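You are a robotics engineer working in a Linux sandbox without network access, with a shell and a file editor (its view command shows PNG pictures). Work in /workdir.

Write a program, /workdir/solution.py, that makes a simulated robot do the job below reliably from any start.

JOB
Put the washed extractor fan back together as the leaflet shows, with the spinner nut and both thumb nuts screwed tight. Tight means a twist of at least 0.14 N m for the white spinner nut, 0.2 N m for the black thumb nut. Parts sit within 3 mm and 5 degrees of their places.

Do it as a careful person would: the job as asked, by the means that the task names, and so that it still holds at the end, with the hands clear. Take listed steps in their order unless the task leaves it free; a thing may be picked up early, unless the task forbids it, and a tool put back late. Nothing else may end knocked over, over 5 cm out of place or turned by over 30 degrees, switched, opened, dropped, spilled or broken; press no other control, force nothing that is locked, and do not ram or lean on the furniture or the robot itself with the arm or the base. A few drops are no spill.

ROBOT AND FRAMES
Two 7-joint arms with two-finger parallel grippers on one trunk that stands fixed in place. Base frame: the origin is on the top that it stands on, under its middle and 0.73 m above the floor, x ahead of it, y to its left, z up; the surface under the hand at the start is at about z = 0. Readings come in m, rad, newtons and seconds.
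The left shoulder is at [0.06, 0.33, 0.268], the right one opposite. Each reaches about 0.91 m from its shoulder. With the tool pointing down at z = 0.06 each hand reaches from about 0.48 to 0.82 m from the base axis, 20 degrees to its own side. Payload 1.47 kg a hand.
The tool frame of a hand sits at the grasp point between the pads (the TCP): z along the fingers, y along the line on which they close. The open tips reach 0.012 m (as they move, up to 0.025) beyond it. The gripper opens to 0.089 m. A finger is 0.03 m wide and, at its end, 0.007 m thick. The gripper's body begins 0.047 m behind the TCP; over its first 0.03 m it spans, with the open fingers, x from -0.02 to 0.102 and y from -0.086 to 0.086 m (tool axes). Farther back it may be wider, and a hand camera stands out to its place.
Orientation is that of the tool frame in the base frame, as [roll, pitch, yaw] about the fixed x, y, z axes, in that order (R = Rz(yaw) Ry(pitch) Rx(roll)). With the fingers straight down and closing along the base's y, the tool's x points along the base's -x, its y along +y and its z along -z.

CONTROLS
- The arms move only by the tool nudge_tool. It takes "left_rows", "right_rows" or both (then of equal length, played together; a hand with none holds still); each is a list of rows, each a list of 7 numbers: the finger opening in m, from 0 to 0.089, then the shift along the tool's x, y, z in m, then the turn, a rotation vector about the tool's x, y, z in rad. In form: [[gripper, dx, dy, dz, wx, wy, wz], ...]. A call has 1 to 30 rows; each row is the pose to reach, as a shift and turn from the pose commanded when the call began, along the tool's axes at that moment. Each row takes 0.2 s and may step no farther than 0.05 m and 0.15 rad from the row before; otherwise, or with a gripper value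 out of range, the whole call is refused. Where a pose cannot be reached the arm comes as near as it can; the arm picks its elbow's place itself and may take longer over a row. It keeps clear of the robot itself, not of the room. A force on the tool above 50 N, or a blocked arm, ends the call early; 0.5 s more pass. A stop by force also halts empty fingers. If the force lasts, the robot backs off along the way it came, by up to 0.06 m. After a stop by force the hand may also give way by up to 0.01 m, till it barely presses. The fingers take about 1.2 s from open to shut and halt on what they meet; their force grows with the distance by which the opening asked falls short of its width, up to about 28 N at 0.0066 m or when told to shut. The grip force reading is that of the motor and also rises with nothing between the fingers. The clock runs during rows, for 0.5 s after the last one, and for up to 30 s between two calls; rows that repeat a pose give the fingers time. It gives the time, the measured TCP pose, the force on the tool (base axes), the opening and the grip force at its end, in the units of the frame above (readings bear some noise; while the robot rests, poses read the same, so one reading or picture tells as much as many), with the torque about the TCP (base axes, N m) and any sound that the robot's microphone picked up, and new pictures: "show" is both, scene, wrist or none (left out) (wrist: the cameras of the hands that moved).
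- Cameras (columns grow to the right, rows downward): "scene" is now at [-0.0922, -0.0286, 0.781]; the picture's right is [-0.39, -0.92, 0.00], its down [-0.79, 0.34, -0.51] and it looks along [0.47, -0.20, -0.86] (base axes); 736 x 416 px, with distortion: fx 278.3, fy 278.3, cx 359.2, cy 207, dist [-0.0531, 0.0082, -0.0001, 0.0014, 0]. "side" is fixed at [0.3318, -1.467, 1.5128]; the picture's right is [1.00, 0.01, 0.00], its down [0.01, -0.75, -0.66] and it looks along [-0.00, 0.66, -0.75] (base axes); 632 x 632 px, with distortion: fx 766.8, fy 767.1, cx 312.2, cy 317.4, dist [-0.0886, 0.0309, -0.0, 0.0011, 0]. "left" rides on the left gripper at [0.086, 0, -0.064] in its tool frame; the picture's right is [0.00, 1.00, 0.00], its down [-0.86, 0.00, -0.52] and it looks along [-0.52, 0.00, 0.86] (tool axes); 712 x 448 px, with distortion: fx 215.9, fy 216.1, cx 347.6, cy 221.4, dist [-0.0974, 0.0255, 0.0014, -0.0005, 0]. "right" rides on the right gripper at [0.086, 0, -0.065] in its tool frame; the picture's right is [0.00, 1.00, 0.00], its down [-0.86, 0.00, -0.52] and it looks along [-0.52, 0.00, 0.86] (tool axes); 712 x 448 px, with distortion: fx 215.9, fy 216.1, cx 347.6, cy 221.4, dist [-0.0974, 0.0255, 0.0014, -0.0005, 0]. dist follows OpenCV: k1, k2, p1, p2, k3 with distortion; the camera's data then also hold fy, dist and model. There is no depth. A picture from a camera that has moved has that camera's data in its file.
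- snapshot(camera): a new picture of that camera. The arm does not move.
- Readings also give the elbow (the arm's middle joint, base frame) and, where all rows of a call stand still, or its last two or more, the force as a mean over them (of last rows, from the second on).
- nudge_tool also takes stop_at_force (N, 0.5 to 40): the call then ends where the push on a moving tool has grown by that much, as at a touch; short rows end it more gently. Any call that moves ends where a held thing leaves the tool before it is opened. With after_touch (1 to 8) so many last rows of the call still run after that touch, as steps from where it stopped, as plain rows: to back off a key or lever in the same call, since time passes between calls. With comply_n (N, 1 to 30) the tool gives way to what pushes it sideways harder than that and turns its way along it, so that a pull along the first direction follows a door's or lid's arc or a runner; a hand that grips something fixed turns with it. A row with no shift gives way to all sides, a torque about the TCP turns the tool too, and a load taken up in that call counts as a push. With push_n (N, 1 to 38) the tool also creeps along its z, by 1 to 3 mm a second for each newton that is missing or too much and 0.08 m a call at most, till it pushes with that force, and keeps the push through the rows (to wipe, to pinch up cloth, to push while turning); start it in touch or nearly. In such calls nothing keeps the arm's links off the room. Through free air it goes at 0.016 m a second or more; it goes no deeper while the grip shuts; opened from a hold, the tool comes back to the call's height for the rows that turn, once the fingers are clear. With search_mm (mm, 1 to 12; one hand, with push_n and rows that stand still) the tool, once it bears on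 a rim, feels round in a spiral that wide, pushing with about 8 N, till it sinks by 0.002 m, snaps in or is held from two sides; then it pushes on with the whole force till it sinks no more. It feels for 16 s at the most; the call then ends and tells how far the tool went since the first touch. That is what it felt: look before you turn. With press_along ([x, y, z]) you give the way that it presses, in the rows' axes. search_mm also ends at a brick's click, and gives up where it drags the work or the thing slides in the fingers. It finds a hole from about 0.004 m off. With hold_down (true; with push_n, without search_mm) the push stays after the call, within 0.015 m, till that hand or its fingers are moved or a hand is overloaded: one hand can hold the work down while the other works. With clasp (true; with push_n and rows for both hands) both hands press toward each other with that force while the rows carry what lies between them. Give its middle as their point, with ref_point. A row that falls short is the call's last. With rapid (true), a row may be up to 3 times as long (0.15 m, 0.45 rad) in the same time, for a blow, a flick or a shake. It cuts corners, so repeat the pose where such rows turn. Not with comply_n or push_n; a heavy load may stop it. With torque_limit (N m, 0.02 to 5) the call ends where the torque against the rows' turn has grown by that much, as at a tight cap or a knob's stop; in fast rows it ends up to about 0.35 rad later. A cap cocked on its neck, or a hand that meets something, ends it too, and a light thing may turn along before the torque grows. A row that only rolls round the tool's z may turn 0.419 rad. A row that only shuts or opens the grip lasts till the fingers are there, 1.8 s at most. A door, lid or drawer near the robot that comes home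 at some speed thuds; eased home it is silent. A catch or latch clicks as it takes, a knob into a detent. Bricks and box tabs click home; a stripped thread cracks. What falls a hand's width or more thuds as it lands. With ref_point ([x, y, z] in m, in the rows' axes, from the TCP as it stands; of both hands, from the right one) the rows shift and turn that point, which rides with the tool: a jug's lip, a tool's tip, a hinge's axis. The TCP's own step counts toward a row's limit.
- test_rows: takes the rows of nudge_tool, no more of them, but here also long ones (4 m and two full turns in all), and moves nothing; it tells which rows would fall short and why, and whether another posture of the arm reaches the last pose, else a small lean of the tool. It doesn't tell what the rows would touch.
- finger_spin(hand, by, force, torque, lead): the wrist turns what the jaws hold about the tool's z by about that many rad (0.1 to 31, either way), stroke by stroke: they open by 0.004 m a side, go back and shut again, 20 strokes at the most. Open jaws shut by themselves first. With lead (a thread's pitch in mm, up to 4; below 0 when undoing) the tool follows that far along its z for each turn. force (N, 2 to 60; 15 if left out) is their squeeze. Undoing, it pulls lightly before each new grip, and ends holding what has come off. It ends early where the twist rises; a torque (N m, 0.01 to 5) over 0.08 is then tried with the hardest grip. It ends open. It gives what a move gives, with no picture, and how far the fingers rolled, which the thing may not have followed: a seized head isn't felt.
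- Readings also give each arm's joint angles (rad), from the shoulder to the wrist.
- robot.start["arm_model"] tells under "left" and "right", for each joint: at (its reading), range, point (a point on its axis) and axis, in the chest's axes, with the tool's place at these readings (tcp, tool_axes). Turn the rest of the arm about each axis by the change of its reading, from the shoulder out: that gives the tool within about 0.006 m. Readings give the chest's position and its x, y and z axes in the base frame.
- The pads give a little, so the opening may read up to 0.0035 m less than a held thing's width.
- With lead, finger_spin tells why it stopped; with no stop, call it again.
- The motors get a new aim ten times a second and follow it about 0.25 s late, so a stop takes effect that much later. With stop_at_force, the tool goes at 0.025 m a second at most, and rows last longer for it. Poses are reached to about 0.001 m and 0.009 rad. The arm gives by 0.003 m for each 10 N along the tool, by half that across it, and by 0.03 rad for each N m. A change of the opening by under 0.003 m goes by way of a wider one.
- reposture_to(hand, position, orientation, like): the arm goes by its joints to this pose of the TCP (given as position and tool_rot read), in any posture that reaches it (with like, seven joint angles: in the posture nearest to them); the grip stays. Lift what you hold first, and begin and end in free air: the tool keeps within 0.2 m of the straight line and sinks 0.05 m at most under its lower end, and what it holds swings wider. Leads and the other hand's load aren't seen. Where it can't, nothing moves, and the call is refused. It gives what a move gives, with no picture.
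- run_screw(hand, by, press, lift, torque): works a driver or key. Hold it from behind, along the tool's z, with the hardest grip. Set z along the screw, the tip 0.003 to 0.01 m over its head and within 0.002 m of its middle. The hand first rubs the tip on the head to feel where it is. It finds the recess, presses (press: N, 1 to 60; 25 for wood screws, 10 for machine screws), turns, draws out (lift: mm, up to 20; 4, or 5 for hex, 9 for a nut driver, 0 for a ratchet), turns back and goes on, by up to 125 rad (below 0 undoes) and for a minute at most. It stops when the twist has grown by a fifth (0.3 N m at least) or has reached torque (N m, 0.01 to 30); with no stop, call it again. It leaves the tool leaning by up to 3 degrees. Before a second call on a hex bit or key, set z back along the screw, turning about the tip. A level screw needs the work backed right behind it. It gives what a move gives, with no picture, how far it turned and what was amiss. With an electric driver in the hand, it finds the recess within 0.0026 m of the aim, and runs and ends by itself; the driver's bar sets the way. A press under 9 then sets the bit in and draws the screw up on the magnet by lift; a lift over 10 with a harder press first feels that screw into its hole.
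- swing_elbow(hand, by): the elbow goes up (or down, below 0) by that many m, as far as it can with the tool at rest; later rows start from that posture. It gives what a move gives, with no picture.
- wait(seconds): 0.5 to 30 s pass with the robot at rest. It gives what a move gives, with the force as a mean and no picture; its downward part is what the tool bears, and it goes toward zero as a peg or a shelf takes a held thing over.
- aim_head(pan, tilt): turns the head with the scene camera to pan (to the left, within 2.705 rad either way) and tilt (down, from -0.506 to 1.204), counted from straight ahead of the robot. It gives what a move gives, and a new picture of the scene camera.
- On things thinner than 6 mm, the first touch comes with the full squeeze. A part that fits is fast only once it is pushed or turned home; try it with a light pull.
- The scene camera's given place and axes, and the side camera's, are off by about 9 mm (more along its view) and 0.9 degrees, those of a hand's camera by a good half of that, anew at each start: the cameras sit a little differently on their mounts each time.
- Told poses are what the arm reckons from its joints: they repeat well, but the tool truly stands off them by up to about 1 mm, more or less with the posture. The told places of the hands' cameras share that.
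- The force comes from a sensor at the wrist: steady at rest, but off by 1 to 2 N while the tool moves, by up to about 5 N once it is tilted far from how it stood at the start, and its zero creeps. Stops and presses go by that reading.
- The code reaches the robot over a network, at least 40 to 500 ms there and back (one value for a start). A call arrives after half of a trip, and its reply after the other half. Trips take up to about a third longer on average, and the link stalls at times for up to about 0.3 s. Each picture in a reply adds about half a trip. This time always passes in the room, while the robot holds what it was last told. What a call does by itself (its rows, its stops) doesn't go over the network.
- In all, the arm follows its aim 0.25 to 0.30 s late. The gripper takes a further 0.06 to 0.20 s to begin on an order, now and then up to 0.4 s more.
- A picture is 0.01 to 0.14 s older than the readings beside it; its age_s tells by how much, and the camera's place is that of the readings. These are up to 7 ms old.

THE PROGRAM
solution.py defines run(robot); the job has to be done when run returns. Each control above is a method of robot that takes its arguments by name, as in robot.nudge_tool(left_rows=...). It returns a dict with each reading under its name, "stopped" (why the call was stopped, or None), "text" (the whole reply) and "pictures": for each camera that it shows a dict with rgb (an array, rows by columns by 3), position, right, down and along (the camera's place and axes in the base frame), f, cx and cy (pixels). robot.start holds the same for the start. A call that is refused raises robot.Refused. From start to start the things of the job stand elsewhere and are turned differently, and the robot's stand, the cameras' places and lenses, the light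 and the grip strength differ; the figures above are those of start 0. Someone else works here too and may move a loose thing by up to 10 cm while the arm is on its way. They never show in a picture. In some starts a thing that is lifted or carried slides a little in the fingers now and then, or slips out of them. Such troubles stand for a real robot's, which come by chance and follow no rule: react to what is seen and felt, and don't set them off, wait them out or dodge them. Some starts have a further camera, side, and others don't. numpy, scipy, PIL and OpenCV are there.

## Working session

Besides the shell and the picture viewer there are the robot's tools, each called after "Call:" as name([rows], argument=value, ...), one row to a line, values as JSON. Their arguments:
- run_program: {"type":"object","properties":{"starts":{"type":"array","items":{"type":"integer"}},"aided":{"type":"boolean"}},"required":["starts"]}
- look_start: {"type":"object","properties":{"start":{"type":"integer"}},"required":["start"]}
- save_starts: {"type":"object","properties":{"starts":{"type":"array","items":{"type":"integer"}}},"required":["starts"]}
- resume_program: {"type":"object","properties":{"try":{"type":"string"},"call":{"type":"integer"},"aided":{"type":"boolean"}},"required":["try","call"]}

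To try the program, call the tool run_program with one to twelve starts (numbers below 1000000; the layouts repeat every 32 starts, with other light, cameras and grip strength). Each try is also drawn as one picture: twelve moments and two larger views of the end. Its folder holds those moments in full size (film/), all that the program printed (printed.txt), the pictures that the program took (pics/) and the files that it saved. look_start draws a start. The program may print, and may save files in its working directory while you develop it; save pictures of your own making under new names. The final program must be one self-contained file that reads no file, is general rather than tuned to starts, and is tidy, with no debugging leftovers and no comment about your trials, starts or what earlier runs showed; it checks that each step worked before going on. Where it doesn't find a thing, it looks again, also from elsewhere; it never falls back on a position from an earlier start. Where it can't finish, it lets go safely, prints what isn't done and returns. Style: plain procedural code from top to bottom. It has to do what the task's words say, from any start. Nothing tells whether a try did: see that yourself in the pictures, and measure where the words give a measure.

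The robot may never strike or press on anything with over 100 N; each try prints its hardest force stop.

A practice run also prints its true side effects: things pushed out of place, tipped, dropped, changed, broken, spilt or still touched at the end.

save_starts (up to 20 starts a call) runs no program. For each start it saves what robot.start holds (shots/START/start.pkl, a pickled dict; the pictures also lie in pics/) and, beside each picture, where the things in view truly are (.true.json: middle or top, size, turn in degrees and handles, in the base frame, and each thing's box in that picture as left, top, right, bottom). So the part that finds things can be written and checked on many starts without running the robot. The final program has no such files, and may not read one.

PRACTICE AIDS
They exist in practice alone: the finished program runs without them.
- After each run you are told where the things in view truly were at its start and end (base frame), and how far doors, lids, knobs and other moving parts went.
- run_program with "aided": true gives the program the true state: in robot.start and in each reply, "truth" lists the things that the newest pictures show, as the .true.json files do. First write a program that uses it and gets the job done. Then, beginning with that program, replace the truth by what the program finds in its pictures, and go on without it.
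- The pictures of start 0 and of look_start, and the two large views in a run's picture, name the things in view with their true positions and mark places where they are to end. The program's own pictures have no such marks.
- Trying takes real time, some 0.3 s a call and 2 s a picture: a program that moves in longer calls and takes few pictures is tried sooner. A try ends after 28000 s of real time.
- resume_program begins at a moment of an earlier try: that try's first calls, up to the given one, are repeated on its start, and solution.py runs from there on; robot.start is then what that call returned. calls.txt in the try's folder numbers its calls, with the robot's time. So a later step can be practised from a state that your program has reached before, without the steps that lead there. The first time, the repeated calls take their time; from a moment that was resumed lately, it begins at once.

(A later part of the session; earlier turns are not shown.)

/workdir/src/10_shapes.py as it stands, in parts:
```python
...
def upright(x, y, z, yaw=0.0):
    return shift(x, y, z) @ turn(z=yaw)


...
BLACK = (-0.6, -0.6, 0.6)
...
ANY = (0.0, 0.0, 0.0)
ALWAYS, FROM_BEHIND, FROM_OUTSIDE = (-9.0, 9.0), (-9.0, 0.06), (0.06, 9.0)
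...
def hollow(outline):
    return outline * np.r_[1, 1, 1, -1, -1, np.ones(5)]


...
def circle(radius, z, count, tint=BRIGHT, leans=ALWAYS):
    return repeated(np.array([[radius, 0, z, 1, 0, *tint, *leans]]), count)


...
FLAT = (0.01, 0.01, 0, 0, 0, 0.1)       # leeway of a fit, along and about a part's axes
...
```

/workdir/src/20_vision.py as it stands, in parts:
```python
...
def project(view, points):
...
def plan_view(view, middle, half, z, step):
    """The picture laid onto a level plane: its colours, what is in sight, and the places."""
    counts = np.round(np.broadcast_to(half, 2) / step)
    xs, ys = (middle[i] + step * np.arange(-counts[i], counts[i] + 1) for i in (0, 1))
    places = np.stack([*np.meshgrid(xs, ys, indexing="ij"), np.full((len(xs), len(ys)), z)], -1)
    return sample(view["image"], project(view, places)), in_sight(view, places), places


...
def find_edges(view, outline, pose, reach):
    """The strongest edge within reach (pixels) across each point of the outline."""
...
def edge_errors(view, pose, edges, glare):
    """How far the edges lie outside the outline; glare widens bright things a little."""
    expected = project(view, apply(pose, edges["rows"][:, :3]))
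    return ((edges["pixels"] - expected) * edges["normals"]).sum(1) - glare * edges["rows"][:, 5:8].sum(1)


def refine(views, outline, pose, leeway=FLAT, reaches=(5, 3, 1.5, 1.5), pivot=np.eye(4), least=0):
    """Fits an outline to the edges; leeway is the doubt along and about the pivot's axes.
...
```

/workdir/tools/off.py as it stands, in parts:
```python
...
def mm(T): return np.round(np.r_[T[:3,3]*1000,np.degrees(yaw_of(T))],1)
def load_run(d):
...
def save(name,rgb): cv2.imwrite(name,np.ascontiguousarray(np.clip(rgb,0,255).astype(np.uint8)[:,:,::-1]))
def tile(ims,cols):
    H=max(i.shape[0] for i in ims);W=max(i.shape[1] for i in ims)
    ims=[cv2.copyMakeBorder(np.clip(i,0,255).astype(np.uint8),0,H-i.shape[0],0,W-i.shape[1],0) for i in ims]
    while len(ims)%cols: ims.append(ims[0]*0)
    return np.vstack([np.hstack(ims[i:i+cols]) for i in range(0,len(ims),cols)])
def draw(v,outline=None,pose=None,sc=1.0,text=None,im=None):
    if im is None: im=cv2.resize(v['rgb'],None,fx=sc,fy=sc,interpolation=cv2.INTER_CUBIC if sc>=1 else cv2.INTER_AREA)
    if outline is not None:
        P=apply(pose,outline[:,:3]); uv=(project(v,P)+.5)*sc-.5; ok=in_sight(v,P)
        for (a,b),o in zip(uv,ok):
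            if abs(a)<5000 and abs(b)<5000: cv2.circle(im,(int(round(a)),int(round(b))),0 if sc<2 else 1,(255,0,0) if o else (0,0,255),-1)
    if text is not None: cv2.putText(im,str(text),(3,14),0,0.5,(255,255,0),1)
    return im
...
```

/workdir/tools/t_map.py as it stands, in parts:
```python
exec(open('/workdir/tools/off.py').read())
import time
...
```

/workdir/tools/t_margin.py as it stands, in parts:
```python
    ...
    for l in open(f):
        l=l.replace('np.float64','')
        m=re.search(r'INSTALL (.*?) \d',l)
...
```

```bash
cd /workdir; awk '/INSTALL thumb nut/{f=1} f' runs/039_start187/log.txt | sed 's/np.float64//g' | grep -v -E "  (back|grip) " | cut -c1-230 | head -120
```

```text
[938 c507 v110] INSTALL thumb nut 0 None
[945 c509 v110] likely thumb nut [((1.08), [102.3, -534.0]), ((1.07), [167.8, -377.3]), ((0.89), [422.4, -491.8]), ((0.66), [391.1, -527.0])]
[952 c511 v111]   tray [ 360.  -512.1    0.    -0.3] 0.76
[952 c511 v111]   spot thumb nut 0.62 [ 102.4 -535.1    2.    -0.1] 0.83 0.55 
[952 c511 v111]   spot thumb nut 0.36 [ 224.6 -513.2    2.    -4.6] 0.25 0.55 
[952 c511 v111]   spot thumb nut 0.31 [ 210.2 -598.5    2.     0.2] 0.31 0.55 
[955 c513 v111]   choice 0.36 [ 102.4 -535.1    2.  -135.1] [  4.    0.  -31.5   0.    0.    0. ] 0 of 748
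[959 c515 v112]   hover [ 102.9 -534.7   -0.6 -135.1] 0.67 truth [([103, -534], [0, 15], 54.0, 0)]
[964 c518 v112]   shut [  99.6 -537.9   31.2 -135. ] F[-0.5  0.1  0.7] M[-0.01 -0.1   0.  ] gap 26.5 grip 27.4 stop None
[965 c519 v112]   load 0.5
[967 c520 v112] TROUBLE the thumb nut slipped out of the fingers [  99.6 -538.3  139.3 -135. ] F[-0.9 -0.5  2. ] M[ 0.01 -0.14  0.02] gap 0.0 grip 22.5 stop stopped in row 8 (right hand): the held thing left the tool;
[967 c521 v113]   then  [([135, -556], [0, 15], 199.0, 180)]
[967 c521 v113] INSTALL thumb nut 1 None
[970 c523 v114]   tray [ 360.  -512.1    0.    -0.4] 0.74
[970 c523 v114]   spot thumb nut 0.73 [ 133.5 -556.9    2.    -3.8] 0.89 0.55 
[970 c523 v114]   spot thumb nut 0.39 [ 224.3 -512.4    2.    -0. ] 0.19 0.55 
[972 c525 v114]   choice 0.17 [ 133.5 -556.9    2.  -153.8] [  0.    0.  -31.5   0.    0.    0. ] 0 of 866
[976 c527 v115]   hover [ 134.1 -556.6   -0.  -153.8] 0.61 truth [([135, -556], [0, 15], 199.0, 180)]
[981 c530 v115]   shut [ 134.1 -556.1   31.9 -153.9] F[-0.6 -0.5  1.1] M[ 0.03 -0.09  0.01] gap 26.8 grip 28.2 stop None
[982 c531 v115]   load 0.6
[984 c532 v115] INSTALL thumb nut 1 right
[991 c535 v116]   in hand [-2.8  0.1  0.  -0.   0.   0. ] 0.71 nominal [ 380.4 -300.4  131.9   45.4] truth [([379, -301], [132, 147], 38.0, 179)] gap 0.0268
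[991 c535 v116]   track [ 380.2 -201.4    0.    -0.2] 0.63 418 truth [([357, -200], [0, 114], 0.0, 0)]
[995 c537 v116]   lowered 9.7 [ 379.9 -298.5  144.6   45.5] F[-0.8  0.8 -0.5] M[ 0.03 -0.07  0.01] gap 26.8 grip 28.2 stop stopped in row 4 (right hand): the force on the tool changed
[997 c538 v116]   pushed 2.6 [ 379.7 -298.5  137.5   45.5] F[-0.3  2.6  0.2] M[ 0.09 -0.14  0.01] gap 26.8 grip 27.9 stop None
[1001 c539 v116]   turned [ 379.2 -299.3  102.2  -69.2] [ 379.7 -299.6  134.1  -69.2] F[-4.3  1.8  3.9] M[0.04 0.05 0.03] gap 26.8 grip 28.1 stop None
[1002 c540 v116]   pulled [ 379.5 -298.9  103.1  -69.2] [ 380.  -299.2  135.   -69.2] F[-3.   2.3  1.3] M[ 0.09 -0.04  0.01] gap 26.8 grip 27.9 stop stopped in row 1 (right hand): the force on the tool changed
[1011 c545 v116]   stroke 2.86 [ 378.9 -297.8  135.6  -76.3] F[-3.2  5.  -0.1] M[0.17 0.   0.01] gap 24.8 grip 9.1 stop None 
[1021 c551 v116]   stroke 4.98 [ 381.2 -298.8  138.7  -33.8] F[-0.5  0.   0.4] M[-0.01 -0.1   0.01] gap 36.7 grip 1.1 stop stopped in row 6 (right hand): the held thing left the tool; stopped in row 6 (right hand): the held thing 
[1032 c555 v116]   spun [ 379.3 -298.6  138.6  -29. ] F[-0.6  0.   0.2] M[-0.01 -0.1   0.01] gap 24.8 grip 0.1 stop None fingers rolled: 0.995 | strokes: 1
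[1040 c561 v116]   stroke 7.84 [ 378.8 -298.2  136.3  -76.2] F[-1.   3.4  0.1] M[ 0.12 -0.09  0.01] gap 25.2 grip 10.4 stop None 
[1049 c566 v116]   stroke 10.71 [ 380.  -298.7  138.5  -76.8] F[-1.   0.6  5.4] M[ 0.01 -0.09  0.01] gap 21.6 grip 0.1 stop None 
[1058 c571 v116]   stroke 13.57 [ 379.5 -298.7  135.6  -76.5] F[-0.7  0.   0.1] M[ 0.01 -0.12  0.01] gap 25.6 grip 12.9 stop None 
[1066 c576 v116]   stroke 16.43 [ 380.1 -299.9  138.5  -76.6] F[-0.1 -0.5  4.9] M[ 0.   -0.07  0.02] gap 22.0 grip 0.3 stop None 
[1074 c581 v116]   stroke 19.3 [ 379.2 -298.5  135.9  -76.5] F[-0.9  3.5  0.2] M[ 0.08 -0.09  0.  ] gap 26.8 grip 16.0 stop None 
[1083 c586 v116]   stroke 22.17 [ 379.2 -298.4  136.1  -76.6] F[-2.8  2.1  0.1] M[ 0.03 -0.07 -0.01] gap 25.2 grip 10.9 stop None 
[1091 c591 v116]   stroke 25.02 [ 379.6 -298.8  136.1  -76.4] F[-1.2  0.5  0.2] M[ 0.03 -0.11  0.  ] gap 26.8 grip 16.4 stop None 
[1099 c596 v116]   stroke 27.88 [ 379.8 -299.1  138.4  -76.6] F[-2.2  0.7  6.6] M[ 0.05 -0.07  0.03] gap 22.3 grip 0.8 stop None 
[1108 c601 v116]   stroke 30.75 [ 379.3 -298.2  135.6  -76.5] F[-1.8  4.6  0.7] M[ 0.15 -0.05  0.  ] gap 26.8 grip 16.1 stop None 
[1116 c606 v116]   stroke 33.61 [ 379.7 -299.   136.   -76.5] F[-2.8  1.8  0.5] M[ 0.06 -0.06  0.  ] gap 24.8 grip 11.2 stop None 
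[1126 c611 v116]   stroke 36.48 [ 380.5 -300.2  138.6  -76.8] F[-0.3 -2.   5.2] M[-0.03 -0.07  0.02] gap 21.6 grip 0.1 stop None 
[1134 c616 v116]   stroke 39.34 [ 379.2 -298.5  135.8  -76.6] F[-1.   2.5  0.3] M[ 0.14 -0.11 -0.02] gap 24.8 grip 10.5 stop None 
[1141 c621 v116]   stroke 40.12 [ 379.  -297.   139.    43.4] F[-1.8  1.7  1. ] M[ 0.08 -0.09  0.  ] gap 22.3 grip 1.0 stop stopped in row 3 (right hand): the torque grew by the amount stopped in row 3 (right hand): the torque gre
[1151 c625 v116]   spun [ 379.6 -298.2  138.7  -29. ] F[-0.7 -0.1  0.2] M[ 0.01 -0.12  0.  ] gap 24.8 grip 0.0 stop None fingers rolled: 0.995 | strokes: 1
[1159 c630 v116]   stroke 42.99 [ 378.8 -298.1  136.1  -76.5] F[-2.4  3.8  0.6] M[ 0.1  -0.06  0.  ] gap 24.8 grip 11.0 stop None 
[1171 c634 v116]   spun [ 378.9 -298.9  139.1  -28.8] F[-0.5 -0.1  0.2] M[ 0.02 -0.09  0.01] gap 24.8 grip 0.0 stop None fingers rolled: 0.995 | strokes: 1
[1178 c639 v116]   stroke 45.85 [ 379.5 -299.1  135.9  -76.5] F[-1.  -0.1  0.2] M[ 0.08 -0.02 -0.01] gap 25.2 grip 10.5 stop None 
[1189 c643 v116]   spun [ 379.2 -299.1  136.5  -29. ] F[-0.6 -0.1  0. ] M[ 0.01 -0.11  0.  ] gap 40.0 grip 0.1 stop None fingers rolled: 0.995 | strokes: 1
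[1197 c648 v116]   stroke 48.71 [ 379.8 -299.1  136.3  -76.4] F[-0.9  0.3  0.1] M[ 0.06 -0.07  0.01] gap 25.2 grip 9.4 stop None 
[1208 c652 v116]   spun [ 379.2 -298.1  138.7  -28.9] F[-0.7 -0.4  0.2] M[ 0.07 -0.12  0.  ] gap 24.8 grip 0.1 stop None fingers rolled: 0.995 | strokes: 1
[1216 c657 v116]   stroke 51.58 [ 379.5 -298.9  136.1  -76.6] F[-0.8  3.3  0.1] M[ 0.1  -0.07  0.  ] gap 25.2 grip 8.8 stop None 
[1227 c661 v116]   spun [ 378.9 -298.8  136.4  -28.8] F[-0.5 -0.3  0.2] M[ 0.04 -0.09  0.  ] gap 39.6 grip 0.1 stop None fingers rolled: 0.995 | strokes: 1
[1234 c666 v116]   stroke 53.05 [ 379.5 -299.1  138.1    3. ] F[-0.6  0.1  0.5] M[ 0.11 -0.09  0.02] gap 24.8 grip 1.0 stop stopped in row 6 (right hand): the held thing left the tool; stopped in row 6 (right hand): the held thing
[1244 c670 v116]   spun [ 379.3 -298.5  138.7  -28.8] F[-0.6 -0.3  0.2] M[ 0.04 -0.1   0.  ] gap 24.8 grip 0.0 stop None fingers rolled: 0.995 | strokes: 1
[1251 c675 v116]   stroke 53.5 [ 379.5 -299.   138.7   61.6] F[-0.3 -0.2  0.4] M[ 0.04 -0.06  0.01] gap 21.2 grip 0.0 stop stopped in row 3 (right hand): the held thing left the tool; stopped in row 3 (right hand): the held thing 
[1262 c679 v116]   spun [ 379.3 -297.5  138.3  -28.6] F[-0.4 -0.3  0. ] M[ 0.04 -0.08  0.  ] gap 32.4 grip 0.1 stop None fingers rolled: 0.995 | strokes: 1
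[1269 c684 v116]   stroke 56.36 [ 380.1 -299.9  138.3  -76.7] F[-0.9 -2.   6. ] M[-0.02 -0.05  0.02] gap 22.0 grip 1.6 stop None 
[1280 c688 v116]   spun [ 379.5 -298.8  135.3  -29. ] F[-0.4 -0.1  0.1] M[ 0.01 -0.07  0.  ] gap 39.2 grip 0.2 stop None fingers rolled: 0.995 | strokes: 1
[1287 c693 v116]   stroke 56.75 [ 378.9 -298.1  138.7   66. ] F[-2.   1.1  1.1] M[ 0.04 -0.1   0.  ] gap 22.0 grip 2.1 stop stopped in row 3 (right hand): the torque grew by the amount stopped in row 3 (right hand): the torque gre
[1298 c697 v116]   spun [ 379.5 -298.9  138.9  -29. ] F[-0.5 -0.2  0. ] M[ 0.03 -0.09  0.  ] gap 24.8 grip 0.0 stop None fingers rolled: 0.995 | strokes: 1
[1306 c702 v116]   stroke 59.61 [ 379.4 -299.5  138.3  -76.6] F[-0.7 -1.   4.8] M[-0.01  0.    0.03] gap 23.9 grip 5.1 stop None 
[1317 c706 v116]   spun [ 379.  -298.9  135.9  -28.9] F[-0.5 -0.2  0.1] M[ 0.02 -0.08  0.  ] gap 40.0 grip 0.1 stop None fingers rolled: 0.995 | strokes: 1
[1329 c711 v116]   stroke 61.06 [ 379.6 -299.2  138.7    4.4] F[-0.6  0.   0.9] M[ 0.07 -0.14 -0.01] gap 22.0 grip 1.0 stop stopped in row 5 (right hand): the torque grew by the amount stopped in row 5 (right hand): the torque gre
[1339 c715 v116]   spun [ 379.1 -298.8  139.5  -29.1] F[-0.6  0.   0. ] M[ 0.01 -0.1   0.  ] gap 24.8 grip 0.0 stop None fingers rolled: 0.995 | strokes: 1
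[1347 c720 v116]   stroke 63.93 [ 379.9 -298.7  138.4  -76.5] F[-2.4  0.2  5.9] M[ 0.02 -0.08  0.  ] gap 22.3 grip 1.4 stop None 
[1358 c724 v116]   spun [ 379.2 -298.5  135.7  -29.1] F[-0.8 -0.1  0.3] M[ 0.01 -0.13  0.  ] gap 39.2 grip 0.1 stop None fingers rolled: 0.995 | strokes: 1
[1368 c729 v116]   stroke 66.8 [ 380.2 -300.2  138.7  -76.5] F[-1.6 -2.2  6. ] M[-0.03 -0.07  0.03] gap 22.3 grip 0.2 stop None 
[1368 c729 v116] SKIPPED the thumb nut does not come tight
[1368 c729 v116] checkpoint 19
[1368 c729 v116] INSTALL thumb nut 0 None
[1372 c731 v117]   tray [ 360.7 -512.1    0.    -0.5] 0.61
[1372 c731 v117]   spot thumb nut 0.4 [ 226.2 -510.6    2.     6.2] 0.31 0.55 
[1372 c731 v117]   spot thumb nut 0.37 [ 246.1 -510.5    2.     0. ] 0.33 0.55 
[1372 c731 v117]   spot thumb nut 0.32 [ 211.5 -611.4    2.    -2.4] 0.22 0.55 
[1372 c731 v117]   spot thumb nut 0.32 [ 225.1 -673.     2.   -18.4] 0.22 0.55 
[1372 c731 v117]   spot thumb nut 0.31 [ 212.4 -480.4    2.     0. ] 0.22 0.55 
[1373 c733 v118]   tray [ 359.9 -511.8    0.    -0.2] 0.63
[1373 c733 v118]   spot thumb nut 0.36 [ 224.4 -513.5    2.     0.2] 0.33 0.55 
[1373 c733 v118]   spot thumb nut 0.31 [ 210.3 -599.7    2.    26.5] 0.25 0.55 
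[1373 c733 v118] likely thumb nut [((1.08), [102.3, -534.0]), ((1.07), [167.8, -377.3]), ((0.89), [422.4, -491.8]), ((0.66), [391.1, -527.0])]
[1377 c735 v119]   tray [ 363.8 -512.     0.    -0.1] 0.47
[1377 c735 v119]   spot thumb nut 0.34 [ 225.1 -513.2    2.    -2.1] 0.33 0.55 
[1377 c735 v119]   spot thumb nut 0.31 [ 210.5 -598.1    2.    -6.7] 0.28 0.55 
[1381 c737 v120]   tray [ 355.8 -510.3    0.    -0.4] 0.98
[1381 c737 v120]   spot thumb nut 0.76 [ 168.1 -378.1    2.    -0.1] 0.72 0.55 
[1383 c739 v120]   choice 0.78 [ 168.1 -378.1    2.   -45.1] [  4.1   0.  -30.6   0.  -25.8  -0. ] 0 of 145
[1387 c741 v121]   hover [ 166.6 -377.2   -0.7  -45.1] 0.67 truth [([379, -298], [103, 118], 12.0, 180)]
[1392 c744 v121]   shut [ 170.  -380.7   31.1  -45.2] F[-1.3  0.1  0.5] M[-0.04 -0.2  -0.09] gap 26.5 grip 27.8 stop None
[1393 c745 v121]   load 0.3
[1396 c746 v121] INSTALL thumb nut 0 right
[1396 c747 v121]   choice 0.1 [ 137.9 -603.2    0.  -142.8] [  4.    0.  -31.1  -0.  -25.9  -0. ] 0 of 682
[1405 c749 v121]   set down [ 139.  -603.5    0.  -142.9] [ 135.7 -605.9   31.1 -142.8] F[-0.6  0.2 -0.3] M[ 0.   -0.13 -0.06] gap 26.5 grip 28.2 stop stopped in row 7 (right hand): the force on the tool changed
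[1410 c752 v121] INSTALL thumb nut 0 None
[1412 c754 v122]   tray [ 360.3 -512.6    0.    -0.7] 0.59
[1412 c754 v122]   spot thumb nut 0.74 [ 138.5 -603.8    2.    -0.1] 0.92 0.55 
[1412 c754 v122]   spot thumb nut 0.39 [ 225.5 -673.1    2.    -0.3] 0.33 0.55 
[1412 c754 v122]   spot thumb nut 0.34 [ 227.8 -516.3    2.     7.9] 0.28 0.55 
[1412 c754 v122]   spot thumb nut 0.33 [ 244.5 -673.2    2.     0. ] 0.39 0.55 
[1412 c754 v122]   spot thumb nut 0.31 [ 255.8 -706.9    2.     0. ] 0.19 0.55 
[1412 c754 v122]   spot thumb nut 0.3 [ 246.4 -512.     2.    -0.1] 0.28 0.55 
[1415 c756 v122]   choice 0.19 [ 138.5 -603.8    2.  -165.1] [  0.    0.  -31.5   0.    0.    0. ] 0 of 918
[1418 c758 v123]   hover [ 138.9 -603.6   -0.3 -165.1] 0.71 truth [([379, -298], [103, 118], 12.0, 180)]
[1423 c761 v123]   shut [ 138.9 -603.9   31.7 -165.1] F[-0.6  0.2  0.8] M[-0.02 -0.12  0.  ] gap 26.5 grip 27.3 stop None
[1424 c762 v123]   load 0.3
[1426 c763 v123] INSTALL thumb nut 0 right
[1434 c766 v124]   in hand [-2.1  0.4 -0.  -0.  -0.  -0. ] 0.62 nominal [ 380.2 -103.2  131.8   45.7] truth [([379, -298], [103, 118], 12.0, 180)] gap 0.0259
[1434 c766 v124]   track [ 378.4 -200.9    0.    -0.5] 0.61 399 truth [([357, -200], [0, 114], 0.0, 0)]
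[1438 c769 v124]   lowered 5.5 [ 379.3 -101.9  140.2   45.6] F[-0.7 -0.4  1. ] M[ 0.02 -0.08 -0.01] gap 25.9 grip 27.9 stop stopped in row 5 (right hand): the force on the tool changed
[1442 c770 v124]   turned [ 379.1 -103.7  107.9  -69.3] [ 379.6 -103.9  139.6  -69.3] F[-3.2 -1.   3.4] M[ 0.03 -0.11  0.02] gap 25.2 grip 28.2 stop None
[1444 c771 v124]   pulled [ 379.  -103.6  107.9  -69.2] [ 379.5 -103.9  139.6  -69.2] F[-1.4 -0.9 -0.6] M[ 0.12 -0.23 -0.03] gap 25.2 grip 28.0 stop stopped in row 1 (right hand): the force on the tool changed
[1454 c777 v124]   stroke 2.47 [ 378.6 -102.4  135.6  -46.5] F[0.  0.6 0.2] M[ 0.01 -0.09 -0.03] gap 26.8 grip 15.9 stop None 
[1463 c782 v124]   stroke 5.33 [ 378.9 -102.4  136.3  -46.7] F[-0.8  0.3  0.7] M[-0.03 -0.05 -0.01] gap 26.8 grip 15.6 stop None 
[1472 c787 v124]   stroke 8.2 [ 378.4 -101.6  135.7  -46.7] F[-4.1  2.5  0.3] M[ 0.09 -0.11  0.02] gap 25.2 grip 10.6 stop None 
[1484 c792 v124]   stroke 11.07 [ 378.5 -101.9  136.2  -46.7] F[-3.5  2.5  0.3] M[0.04 0.03 0.01] gap 26.8 grip 15.9 stop None 
[1493 c797 v124]   stroke 13.93 [ 378.5 -101.9  136.2  -46.5] F[-2.5  1.9  0. ] M[ 0.09 -0.07  0.02] gap 26.5 grip 13.4 stop None 
[1504 c804 v124]   stroke 16.79 [ 379.  -102.3  136.5  -46.5] F[-0.7  0.   0.2] M[ 0.01 -0.08  0.01] gap 25.6 grip 11.0 stop None 
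[1512 c809 v124]   stroke 19.65 [ 378.6 -101.9  136.1  -46.3] F[-1.4  2.9  0.3] M[-0.02  0.    0.02] gap 26.8 grip 16.3 stop None 
[1520 c814 v124]   stroke 22.51 [ 379.7 -103.3  136.9  -46.6] F[-0.3 -1.7  0.2] M[-0.04 -0.16 -0.03] gap 24.8 grip 10.7 stop None 
[1529 c819 v124]   stroke 25.37 [ 378.7 -102.   136.   -46.5] F[-3.5  0.9  1. ] M[ 0.07 -0.1  -0.04] gap 26.8 grip 15.6 stop None 
[1537 c824 v124]   stroke 28.23 [ 378.5 -101.9  136.5  -46.6] F[-3.2  1.3  0.7] M[ 0.1  -0.11  0.01] gap 26.5 grip 16.1 stop None 
```

```bash
cd /workdir; for f in runs/0[23]*/log.txt; do grep -A1 "TROUBLE the .* slipped" $f | sed 's/np.float64//g' | grep -v '^--' | paste - - | sed -E 's/F\[.*stop (None|stopped in row [0-9]+)[^\t]*//' | cut -c1-260 | sed "s|^|$(basename $(dirname $f)) |"; done; ls runs | tr '\n' ' ' | cut -c1-200; grep -n "def tr" -A14 src/debug.py
```

```text
027_start3 [102 c61 v20] TROUBLE the propeller slipped out of the fingers [ 328.6 -200.5  175.6   -0.2] 	[102 c61 v20] INSTALL propeller 1
028_start32 [132 c68 v23] TROUBLE the collar slipped out of the fingers [ 155.5 -472.9   67.   -93.2] 	[134 c70 v24]   then [([150, -485], [143, 156], 65.0, 1)]
028_start46 [92 c57 v18] TROUBLE the propeller slipped out of the fingers [ 261.9 -415.6   82.6  -75.1] 	[94 c59 v19]   then [([264, -416], [4, 30], -6.0, 0)]
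028_start46 [488 c185 v49] TROUBLE the slat slipped out of the fingers [ 288.7 -589.9   71.4  -90.4] 	[488 c187 v50]   then [([201, -590], [4, 23], 0.0, 0), ([223, -590], [4, 23], 0.0, 0), ([245, -590], [4, 23], 0.0, 0), ([267, -590], [4, 23], 0.0, 0), ([289, -589], [4, 2
033_start76 [136 c102 v34] TROUBLE the propeller slipped out of the fingers [ 263.8 -413.9  152.4  -60.1] 	[136 c103 v35]   then  [([267, -414], [4, 30], 8.0, 0)]
033_start82 [607 c254 v61] TROUBLE the slat slipped out of the fingers [ 225.7 -590.7  159.7  -90.2] 	[607 c255 v62]   then  [([330, -198], [89, 108], 0.0, 0), ([214, -587], [4, 18], -5.0, 115), ([374, -198], [89, 108], 0.0, 0), ([351, -198], [89, 108], 0.0, 0), ([291, -5
035_start113 [718 c423 v92] TROUBLE the clamp bar slipped out of the fingers [259.9 201.7 151.7  -0.3] 	[718 c424 v93]   then  [([329, -298], [98, 114], -1.0, 0), ([305, 203], [12, 28], -2.0, 0)]
035_start82 [375 c215 v40] TROUBLE the panel slipped out of the fingers [309.5 151.7 176.3  -0.6] 	[375 c216 v41]   then  [([306, 67], [4, 35], -1.0, 2)]
038_start113 [672 c388 v70] TROUBLE the slat slipped out of the fingers [ 333.7 -589.1  129.8  -90.4] 	[672 c389 v71]   then  [([373, -200], [89, 108], -1.0, 0), ([395, -200], [89, 108], -1.0, 0), ([246, -590], [4, 23], 0.0, 0), ([268, -590], [4, 23], 0.0, 0), ([329, -199]
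038_start134 [578 c314 v59] TROUBLE the slat slipped out of the fingers [ 314.  -589.2  126.9  -90.2] 	[578 c315 v60]   then  [([203, -590], [4, 23], 0.0, 0), ([396, -200], [89, 108], 0.0, 0), ([352, -200], [89, 108], 0.0, 0), ([374, -200], [89, 108], 0.0, 0), ([291, -590]
038_start154 [510 c300 v46] TROUBLE the panel slipped out of the fingers [308.2 151.9 175.    0. ] 	[510 c301 v47]   then  [([307, 67], [4, 35], -1.0, 2)]
039_start187 [901 c486 v105] TROUBLE the clamp bar slipped out of the fingers [313.3 202.6 164.3   0. ] 	[901 c487 v106]   then  [([380, -299], [98, 114], 0.0, 0), ([352, 201], [12, 28], 0.0, 0)]
039_start187 [967 c520 v112] TROUBLE the thumb nut slipped out of the fingers [  99.6 -538.3  139.3 -135. ] 	[967 c521 v113]   then  [([135, -556], [0, 15], 199.0, 180)]
039_start76 [543 c276 v46] TROUBLE the slat slipped out of the fingers [ 202.4 -589.5  152.1  -90.2] 	[543 c277 v47]   then  [([198, -589], [4, 15], 0.0, 113), ([224, -590], [4, 23], 0.0, 0), ([246, -590], [4, 23], 0.0, 0), ([268, -590], [4, 23], 0.0, 0), ([290, -590], [4
039_start76 [565 c290 v49] TROUBLE the slat slipped out of the fingers [ 225.2 -590.   144.4  -90.2] 	[565 c291 v50]   then  [([198, -589], [4, 15], 0.0, 113), ([224, -589], [4, 23], 0.0, 0), ([246, -590], [4, 23], 0.0, 0), ([268, -590], [4, 23], 0.0, 0), ([290, -590], [4
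003_start0 004_start0 005_start0 006_start0 007_start0 007_start19 008_start3 009_start3 010_start3 011_start3 012_start3 013_start3 014_start3 015_start3 016_start3 017_start3 018_start3 019_start3 0
23:def truth(name):
24-    return [t for t in _truth.get('now', []) if name in t['name']]
25-def status(hand):
26-    return (f"{mm(tool_of(hand))} F{np.round(LAST[hand + '_ft_force'], 1)} M{np.round(LAST[hand + '_moment'], 2)} "
27-            f"gap {gap_of(hand) * 1000:.1f} grip {LAST[hand + '_grip_force']} stop {str(LAST.get('stopped'))[:60]}")
28-class _Proxy:
29-    def __init__(self, robot):
30-        self._r = robot; self.start = robot.start; self.Refused = robot.Refused
31-        self._calls = open('calls_full.txt', 'w')
32-        _truth['now'] = robot.start.get('truth', [])
33-    def __getattr__(self, name):
34-        def call(**kw):
35-            try:
36-                out = getattr(self._r, name)(**kw)
37-            except self.Refused as e:
--
57:def tr(name, pose=None):
58-    key = {'spinner nut': 'spinner', 'clamp bar': 'bar', 'thumb nut': 'thumb', 'oil trap': 'oil'}.get(name, name)
59-    T = truth(key)
60-    if pose is not None and T: T = [min(T, key=lambda t: np.linalg.norm(np.array(t['centre']) - pose[:3, 3]))]
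61-    return [([round(c * 1000) for c in t['centre'][:2]], [round(c * 1000) for c in t['foot_top_z']], t['yaw'] + 90, t['tilt']) for t in T]
62-def went():
63-    skip = ('time_s', 'left_', 'right_', 'chest', 'head pan', 'right joints', 'left joints')
64-    return ' | '.join(l for l in LAST['text'].split('\n') if not l.startswith(skip))
65-def force_drop(robot, offset, height, push, yaw=0.0):
66-    hand = held_part().hand
67-    pose = shift(*offset, height) @ ARM[hand]['source'] @ turn(z=yaw)
68-    go(robot, hand, pose @ np.linalg.inv(ARM[hand]['held']))
69-    grip(robot, hand, 0.05); play(robot, hand, [shift(z=0.006) @ ARM[hand]['aim']])
70-    play(robot, hand, line(ARM[hand]['aim'], ARM[hand]['aim'] @ shift(y=push), 0.04)); rise(robot, hand)
71-    dbg('FORCED DROP', look(robot, hand) and '', tr(ARM[hand]['part'].name, pose))
```

```bash
cd /workdir; cat > /tmp/s1.py <<'E'
exec(open('/workdir/tools/off.py').read())
V=load_run('039_start187')
ims=[]
for i,p in ((111,(.1029,-.5347,.008)),(112,(.1029,-.5347,.008)),(114,(.1341,-.5566,.008)),(115,(.1341,-.5566,.008)),(116,(.380,-.300,.14)),(124,(.380,-.103,.14))):
    v=V[i]; u=project(v,np.array(p)).astype(int); r=45
    im=cv2.resize(np.clip(v['rgb'][max(u[1]-r,0):u[1]+r,u[0]-r:u[0]+r].astype(float)*1.8,0,255).astype(np.uint8),None,fx=5,fy=5,interpolation=cv2.INTER_CUBIC)
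    cv2.putText(im,str(i),(3,14),0,0.5,(255,255,0),1); ims.append(im)
save('v/a.png',tile(ims,3))
V=load_run('039_start76')
ims=[]
for i in (47,49,50,85):
    v=V[i]; ims.append(draw(v,sc=1.2,text=i))
save('v/b.png',tile(ims,2))
E
python3 /tmp/s1.py; sed -n '165,194p;333,381p' runs/039_start76/log.txt | sed 's/np.float64//g' | grep -v "spot slat 0.[34]" | cut -c1-220
```

```text
[524 c265 v45]   spot slat 0.76 [ 313.7 -588.9    1.8   89.8] 1.0 0.62 
[524 c265 v45]   spot slat 0.75 [ 269.  -589.1    2.4   89.9] 1.0 0.62 
[524 c265 v45]   spot slat 0.75 [ 224.5 -589.     2.8   90. ] 0.96 0.62 
[524 c265 v45]   spot slat 0.75 [ 291.1 -589.     2.5   89.8] 1.0 0.62 
[524 c265 v45]   spot slat 0.61 [ 200.9 -607.6   11.4   90. ] 0.78 0.62 
[524 c265 v45]   spot slat 0.6 [ 200.8 -575.3   11.9   90.1] 0.78 0.62 
[528 c267 v45]   choice 0.19 [ 202.3 -588.9    3.3  -90.1] [  0.    0.  -27.5   0.    0.    0. ] 0 of 32
[532 c269 v46]   hover [ 202.3 -589.2    3.8  -90.1] 0.98 truth [([202, -590], [4, 23], 0.0, 0)]
[540 c274 v46]   shut [ 202.4 -589.6   31.7  -90.1] F[ 0.1 -0.1  0.2] M[-0.01  0.01  0.  ] gap 4.1 grip 25.3 stop None
[541 c275 v46]   load 0.2
[543 c276 v46] TROUBLE the slat slipped out of the fingers [ 202.4 -589.5  152.1  -90.2] F[0.1 0.  0.5] M[-0.01  0.   -0.01] gap 0.0 grip 22.8 stop stopped in row 8 (right hand): the held thing left the tool;
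[543 c277 v47]   then  [([198, -589], [4, 15], 0.0, 113), ([224, -590], [4, 23], 0.0, 0), ([246, -590], [4, 23], 0.0, 0), ([268, -590], [4, 23], 0.0, 0), ([290, -590], [4, 23], 0.0, 0), ([312, -590], [4, 23], 0.0, 0), ([
[543 c277 v47] INSTALL slat 1 None
[547 c279 v48]   tray [ 307.8 -510.     0.    -0.1] 0.91
[547 c279 v48]   spot slat 0.76 [ 314.  -589.8    1.4   89.9] 1.0 0.62 
[547 c279 v48]   spot slat 0.76 [ 269.  -589.5    2.2   89.9] 1.0 0.62 
[547 c279 v48]   spot slat 0.76 [ 246.8 -589.3    2.2   89.9] 0.98 0.62 
[547 c279 v48]   spot slat 0.75 [ 224.7 -589.5    2.2   90. ] 1.0 0.62 
[547 c279 v48]   spot slat 0.75 [ 291.5 -589.5    1.7   89.9] 1.0 0.62 
[547 c279 v48]   spot slat 0.59 [ 222.5 -606.9    9.9   90. ] 0.74 0.62 
[547 c279 v48]   spot slat 0.58 [ 243.  -597.9   12.3   89.9] 0.89 0.62 
[547 c279 v48]   spot slat 0.57 [ 221.2 -571.    14.7   90. ] 0.76 0.62 
[550 c281 v48]   choice 0.08 [ 224.7 -589.5    2.2  -90. ] [  0.    0.  -27.5   0.    0.    0. ] 0 of 33
[554 c283 v49]   hover [ 224.1 -589.1    4.2  -90.1] 0.94 truth [([224, -590], [4, 23], 0.0, 0)]
[562 c288 v49]   shut [ 224.  -589.4   31.6  -90. ] F[ 0.  -0.6  0.5] M[0.08 0.   0.  ] gap 4.1 grip 26.0 stop None
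[563 c289 v49]   load 0.0
[565 c290 v49] TROUBLE the slat slipped out of the fingers [ 225.2 -590.   144.4  -90.2] F[-0.4 -1.7  2.3] M[ 0.15 -0.08  0.  ] gap 0.0 grip 22.8 stop stopped in row 8 (right hand): the held thing left the tool;
[565 c291 v50]   then  [([198, -589], [4, 15], 0.0, 113), ([224, -589], [4, 23], 0.0, 0), ([246, -590], [4, 23], 0.0, 0), ([268, -590], [4, 23], 0.0, 0), ([290, -590], [4, 23], 0.0, 0), ([312, -590], [4, 23], 0.0, 0), ([
[565 c291 v50] INSTALL slat 2 None
[568 c293 v51]   tray [ 308.2 -509.6    0.    -0.1] 0.81
[786 c429 v80] INSTALL slat 0 None
[790 c431 v81]   tray [ 308.5 -509.6    0.    -0.1] 0.84
[790 c431 v81]   spot slat 0.5 [ 279.  -694.8  -28.4   -0.1] 0.91 1.0 
[790 c431 v81]   spot slat 0.05 [ 204.5 -588.     5.1   89.8] 0.56 0.62 
[790 c431 v81]   spot slat -0.01 [ 226.6 -699.3  -42.4   -0.2] 0.73 1.0 
[793 c433 v82]   tray [ 308.3 -509.7    0.    -0.2] 0.87
[793 c433 v82]   spot slat 0.52 [ 297.1 -680.9   13.    -0. ] 0.95 1.0 
[793 c433 v82]   spot slat 0.5 [ 294.9 -702.1  -47.7   -0.1] 0.88 1.0 
[793 c433 v82]   spot slat 0.5 [ 326.7 -695.7  -29.3   -0.1] 0.85 1.0 
[793 c433 v82]   spot slat 0.02 [ 203.3 -588.2    5.    89.9] 0.54 0.62 
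[793 c433 v82]   spot slat 0.01 [ 226.3 -693.3  -22.7   -0.1] 0.67 1.0 
[793 c433 v82] likely slat [((1.22), [202.3, -588.7]), ((0.97), [202.2, -560.4])]
[803 c435 v83]   tray [ 308.1 -509.8    0.    -0.1] 0.82
[803 c435 v83]   spot slat 0.54 [ 310.5 -701.6  -46.4   -0. ] 0.9 1.0 
[803 c435 v83]   spot slat 0.51 [ 294.  -703.7  -52.5   -0. ] 0.85 1.0 
[803 c435 v83]   spot slat 0.5 [ 332.7 -692.3  -19.6   -0.1] 0.88 1.0 
[803 c435 v83]   spot slat 0.02 [ 203.3 -588.1    5.2   89.9] 0.56 0.62 
[803 c435 v83]   spot slat -0.01 [ 220.3 -692.1  -19.5   -0.1] 0.63 1.0 
[805 c437 v84]   tray [ 308.3 -509.3    0.    -0.1] 0.76
[805 c437 v84]   spot slat 0.03 [ 203.5 -587.8    4.8   89.9] 0.54 0.62 
[805 c437 v84]   spot slat -0.05 [ 204.5 -570.4   -0.4   89.9] 0.46 0.62 
[805 c437 v84]   spot slat -0.09 [ 203.1 -614.9    6.5   90. ] 0.46 0.62 
[808 c439 v85]   tray [ 308.3 -509.5    0.    -0. ] 0.9
[808 c439 v85]   spot slat 0.23 [ 198.7 -604.4   -3.    90. ] 0.75 0.62 fallen
[808 c439 v85]   spot slat 0.22 [ 198.4 -573.1    8.3  -90. ] 0.69 0.62 fallen
[808 c439 v85]   spot slat 0.14 [ 198.8 -618.7   -3.5  -90. ] 0.69 0.62 fallen
[808 c439 v85]   spot slat 0.14 [ 198.8 -555.5   -2.5  -90. ] 0.62 0.62 fallen
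[808 c439 v85]   spot slat 0.09 [ 198.9 -635.5   -3.8  -89.9] 0.56 0.62 fallen
[808 c439 v85]   spot slat 0.09 [ 198.8 -537.5   -3.3  -90. ] 0.54 0.62 fallen
[808 c439 v85]   spot slat 0.03 [ 198.6 -521.5   -0.7   90. ] 0.44 0.62 fallen
[812 c440 v85] TROUBLE no hold is within reach [ 259.4 -567.7  174.8 -147.6] F[ 0.1 -0.5  0.7] M[ 0.06  0.01 -0.01] gap 27.5 grip 0.1 stop None
[812 c440 v85] INSTALL slat 1 None
```

View /workdir/v/a.png

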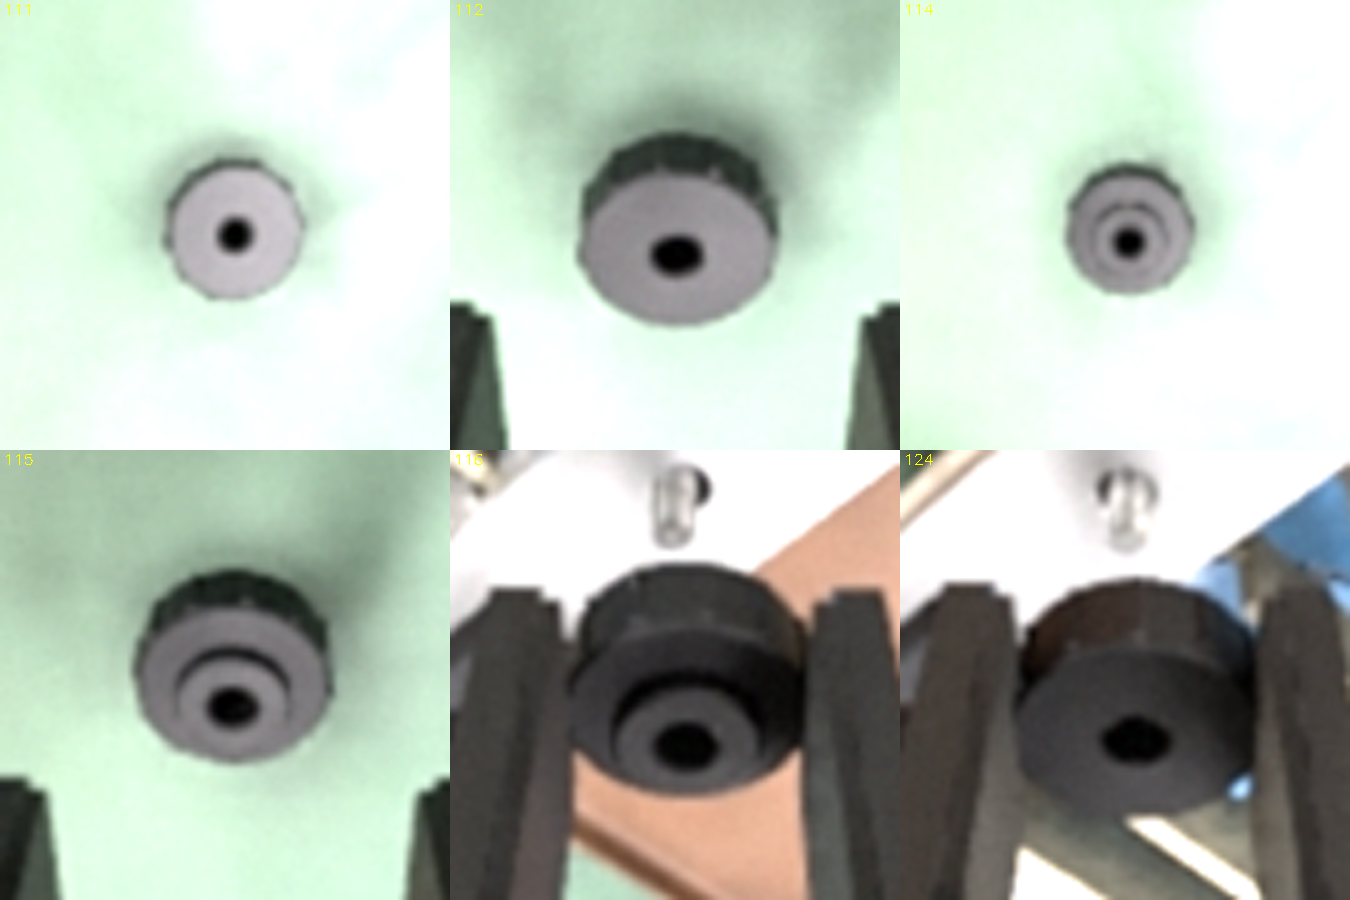

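View /workdir/v/b.png

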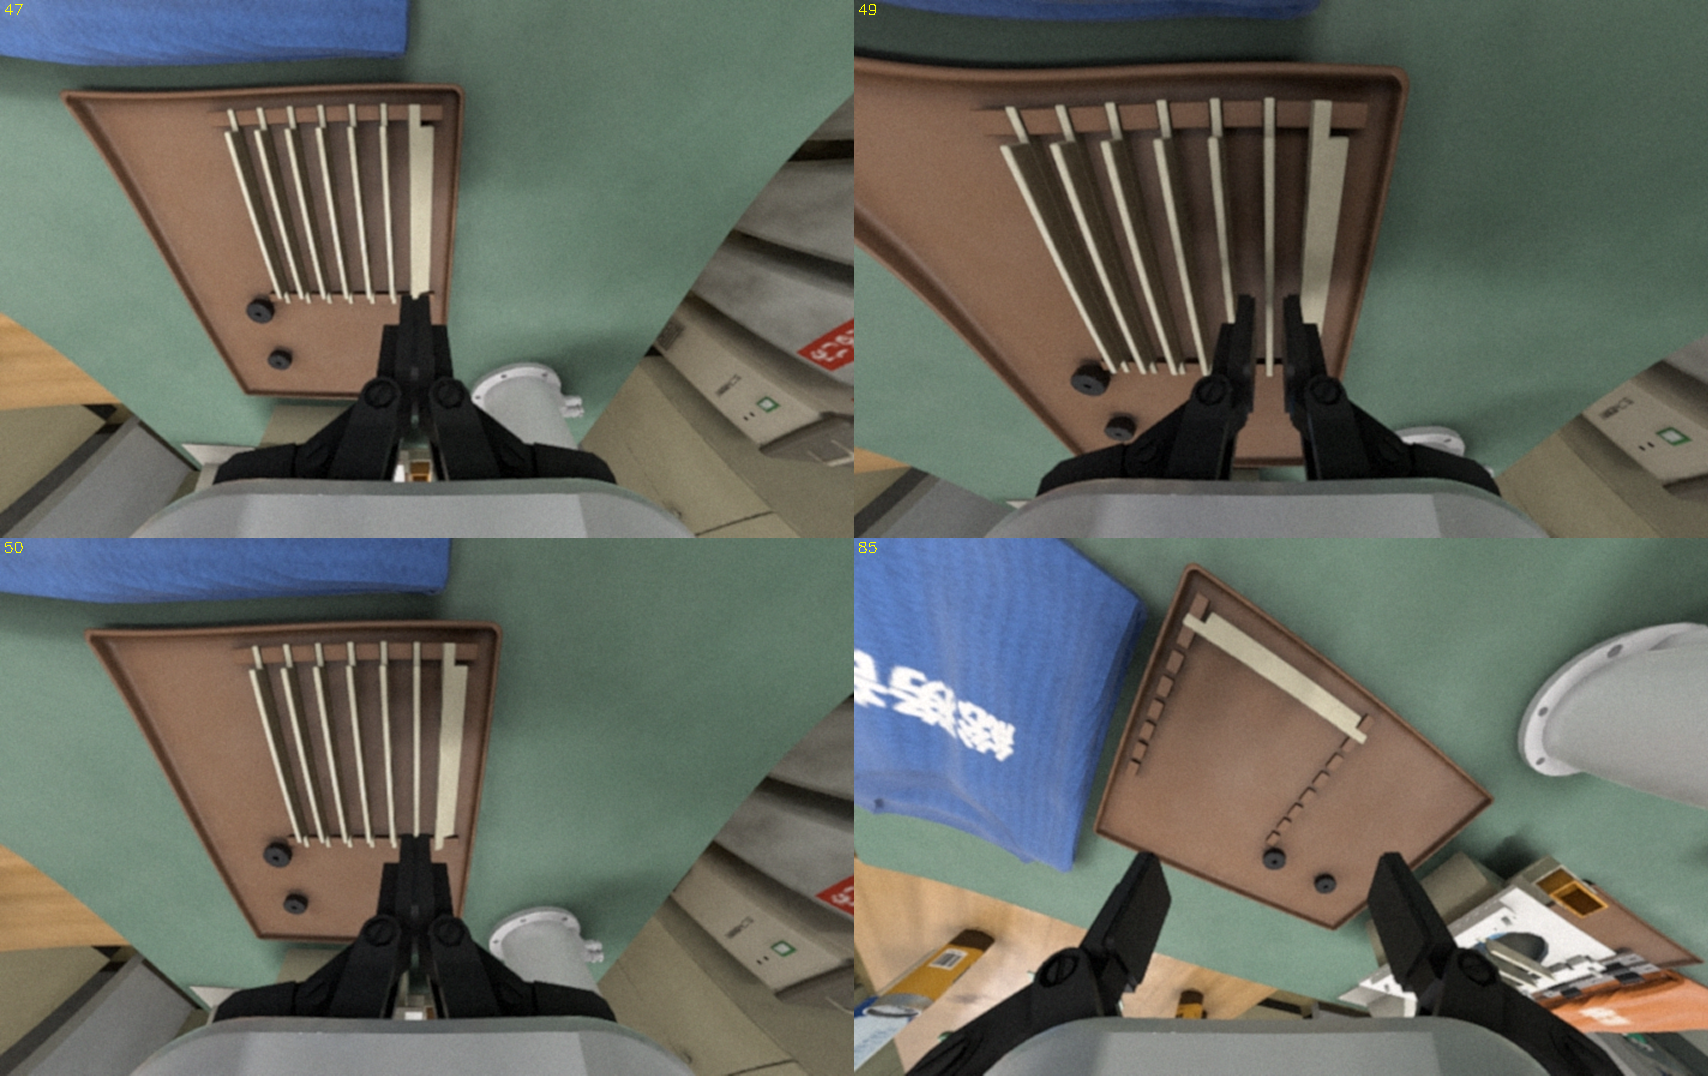

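```bash
cd /workdir; cat > /tmp/s2.py <<'E'
exec(open('/workdir/tools/off.py').read())
V=load_run('039_start187')
# fit wheel/boss dimensions on the upside-down nut (114,115) and the upright one (111,112)
def ring(parts): return np.vstack(parts)
def best(views,mk,grid_,p0):
    out=[]
    for g in grid_:
        pose,share=refine(views,mk(*g),p0,FLAT[:5]+(0,),(3,1.5,1.5))
        e=np.concatenate([edge_errors(v,pose,find_edges(v,mk(*g),pose,1.5),0) for v in views])
        out.append((round(share,2),round(np.sqrt(np.mean(np.minimum(e**2,1))),3),g,mm(pose)[:2].tolist()))
    for o in sorted(out,key=lambda o:o[1])[:5]: print(o)
import itertools
best([V[114],V[115]],lambda r,h,b,t:ring([circle(r,h,24,BLACK,FROM_BEHIND),circle(r,0,24,BLACK,FROM_OUTSIDE),circle(b,t,24,ANY),hollow(circle(.0033,t,12))]),
  list(itertools.product((.0125,.013),(.009,.010,.011,.012),(.0065,.007,.0075),(.015,))),upright(.1345,-.5563,0))
best([V[111],V[112]],lambda r,h,t:ring([circle(r,t,24,BLACK,FROM_BEHIND),circle(r,h,24,BLACK,FROM_OUTSIDE),hollow(circle(.0033,t,12))]),
  list(itertools.product((.0125,.013),(0,.002,.003,.004,.005,.006),(.015,))),upright(.1029,-.5347,0))
V=load_run('039_start76')
ims=[]
for i,z in ((49,.014),(85,.014)):
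    c,s,p=plan_view(V[i],np.array([.2,-.59]),(.04,.11),z,.0002); c=np.ascontiguousarray(c)
    for x in (.1689,.1749,.189,.208): 
        r=int((x-.16)/.0002); c[r,::8]=(255,0,0)
    ims.append(c)
save('v/a.png',tile(ims,1))
E
python3 /tmp/s2.py; grep -l "fallen" runs/*/log.txt
```

```text
(np.float64(0.57), np.float64(0.508), (0.013, 0.011, 0.0065, 0.015), [134.1, -556.5])
(np.float64(0.5), np.float64(0.526), (0.013, 0.012, 0.0065, 0.015), [134.0, -556.5])
(np.float64(0.6), np.float64(0.528), (0.013, 0.012, 0.0075, 0.015), [134.0, -556.4])
(np.float64(0.55), np.float64(0.533), (0.013, 0.011, 0.007, 0.015), [134.1, -556.4])
(np.float64(0.58), np.float64(0.535), (0.013, 0.011, 0.0075, 0.015), [134.0, -556.3])
(np.float64(0.77), np.float64(0.501), (0.013, 0.004, 0.015), [102.5, -535.0])
(np.float64(0.71), np.float64(0.519), (0.013, 0.003, 0.015), [102.6, -535.0])
(np.float64(0.67), np.float64(0.526), (0.013, 0, 0.015), [102.7, -535.0])
(np.float64(0.69), np.float64(0.568), (0.013, 0.002, 0.015), [102.6, -535.0])
(np.float64(0.69), np.float64(0.571), (0.013, 0.005, 0.015), [102.3, -535.2])
runs/029_start33/log.txt
runs/032_start33/log.txt
runs/033_start82/log.txt
runs/038_start134/log.txt
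runs/039_start76/log.txt
```

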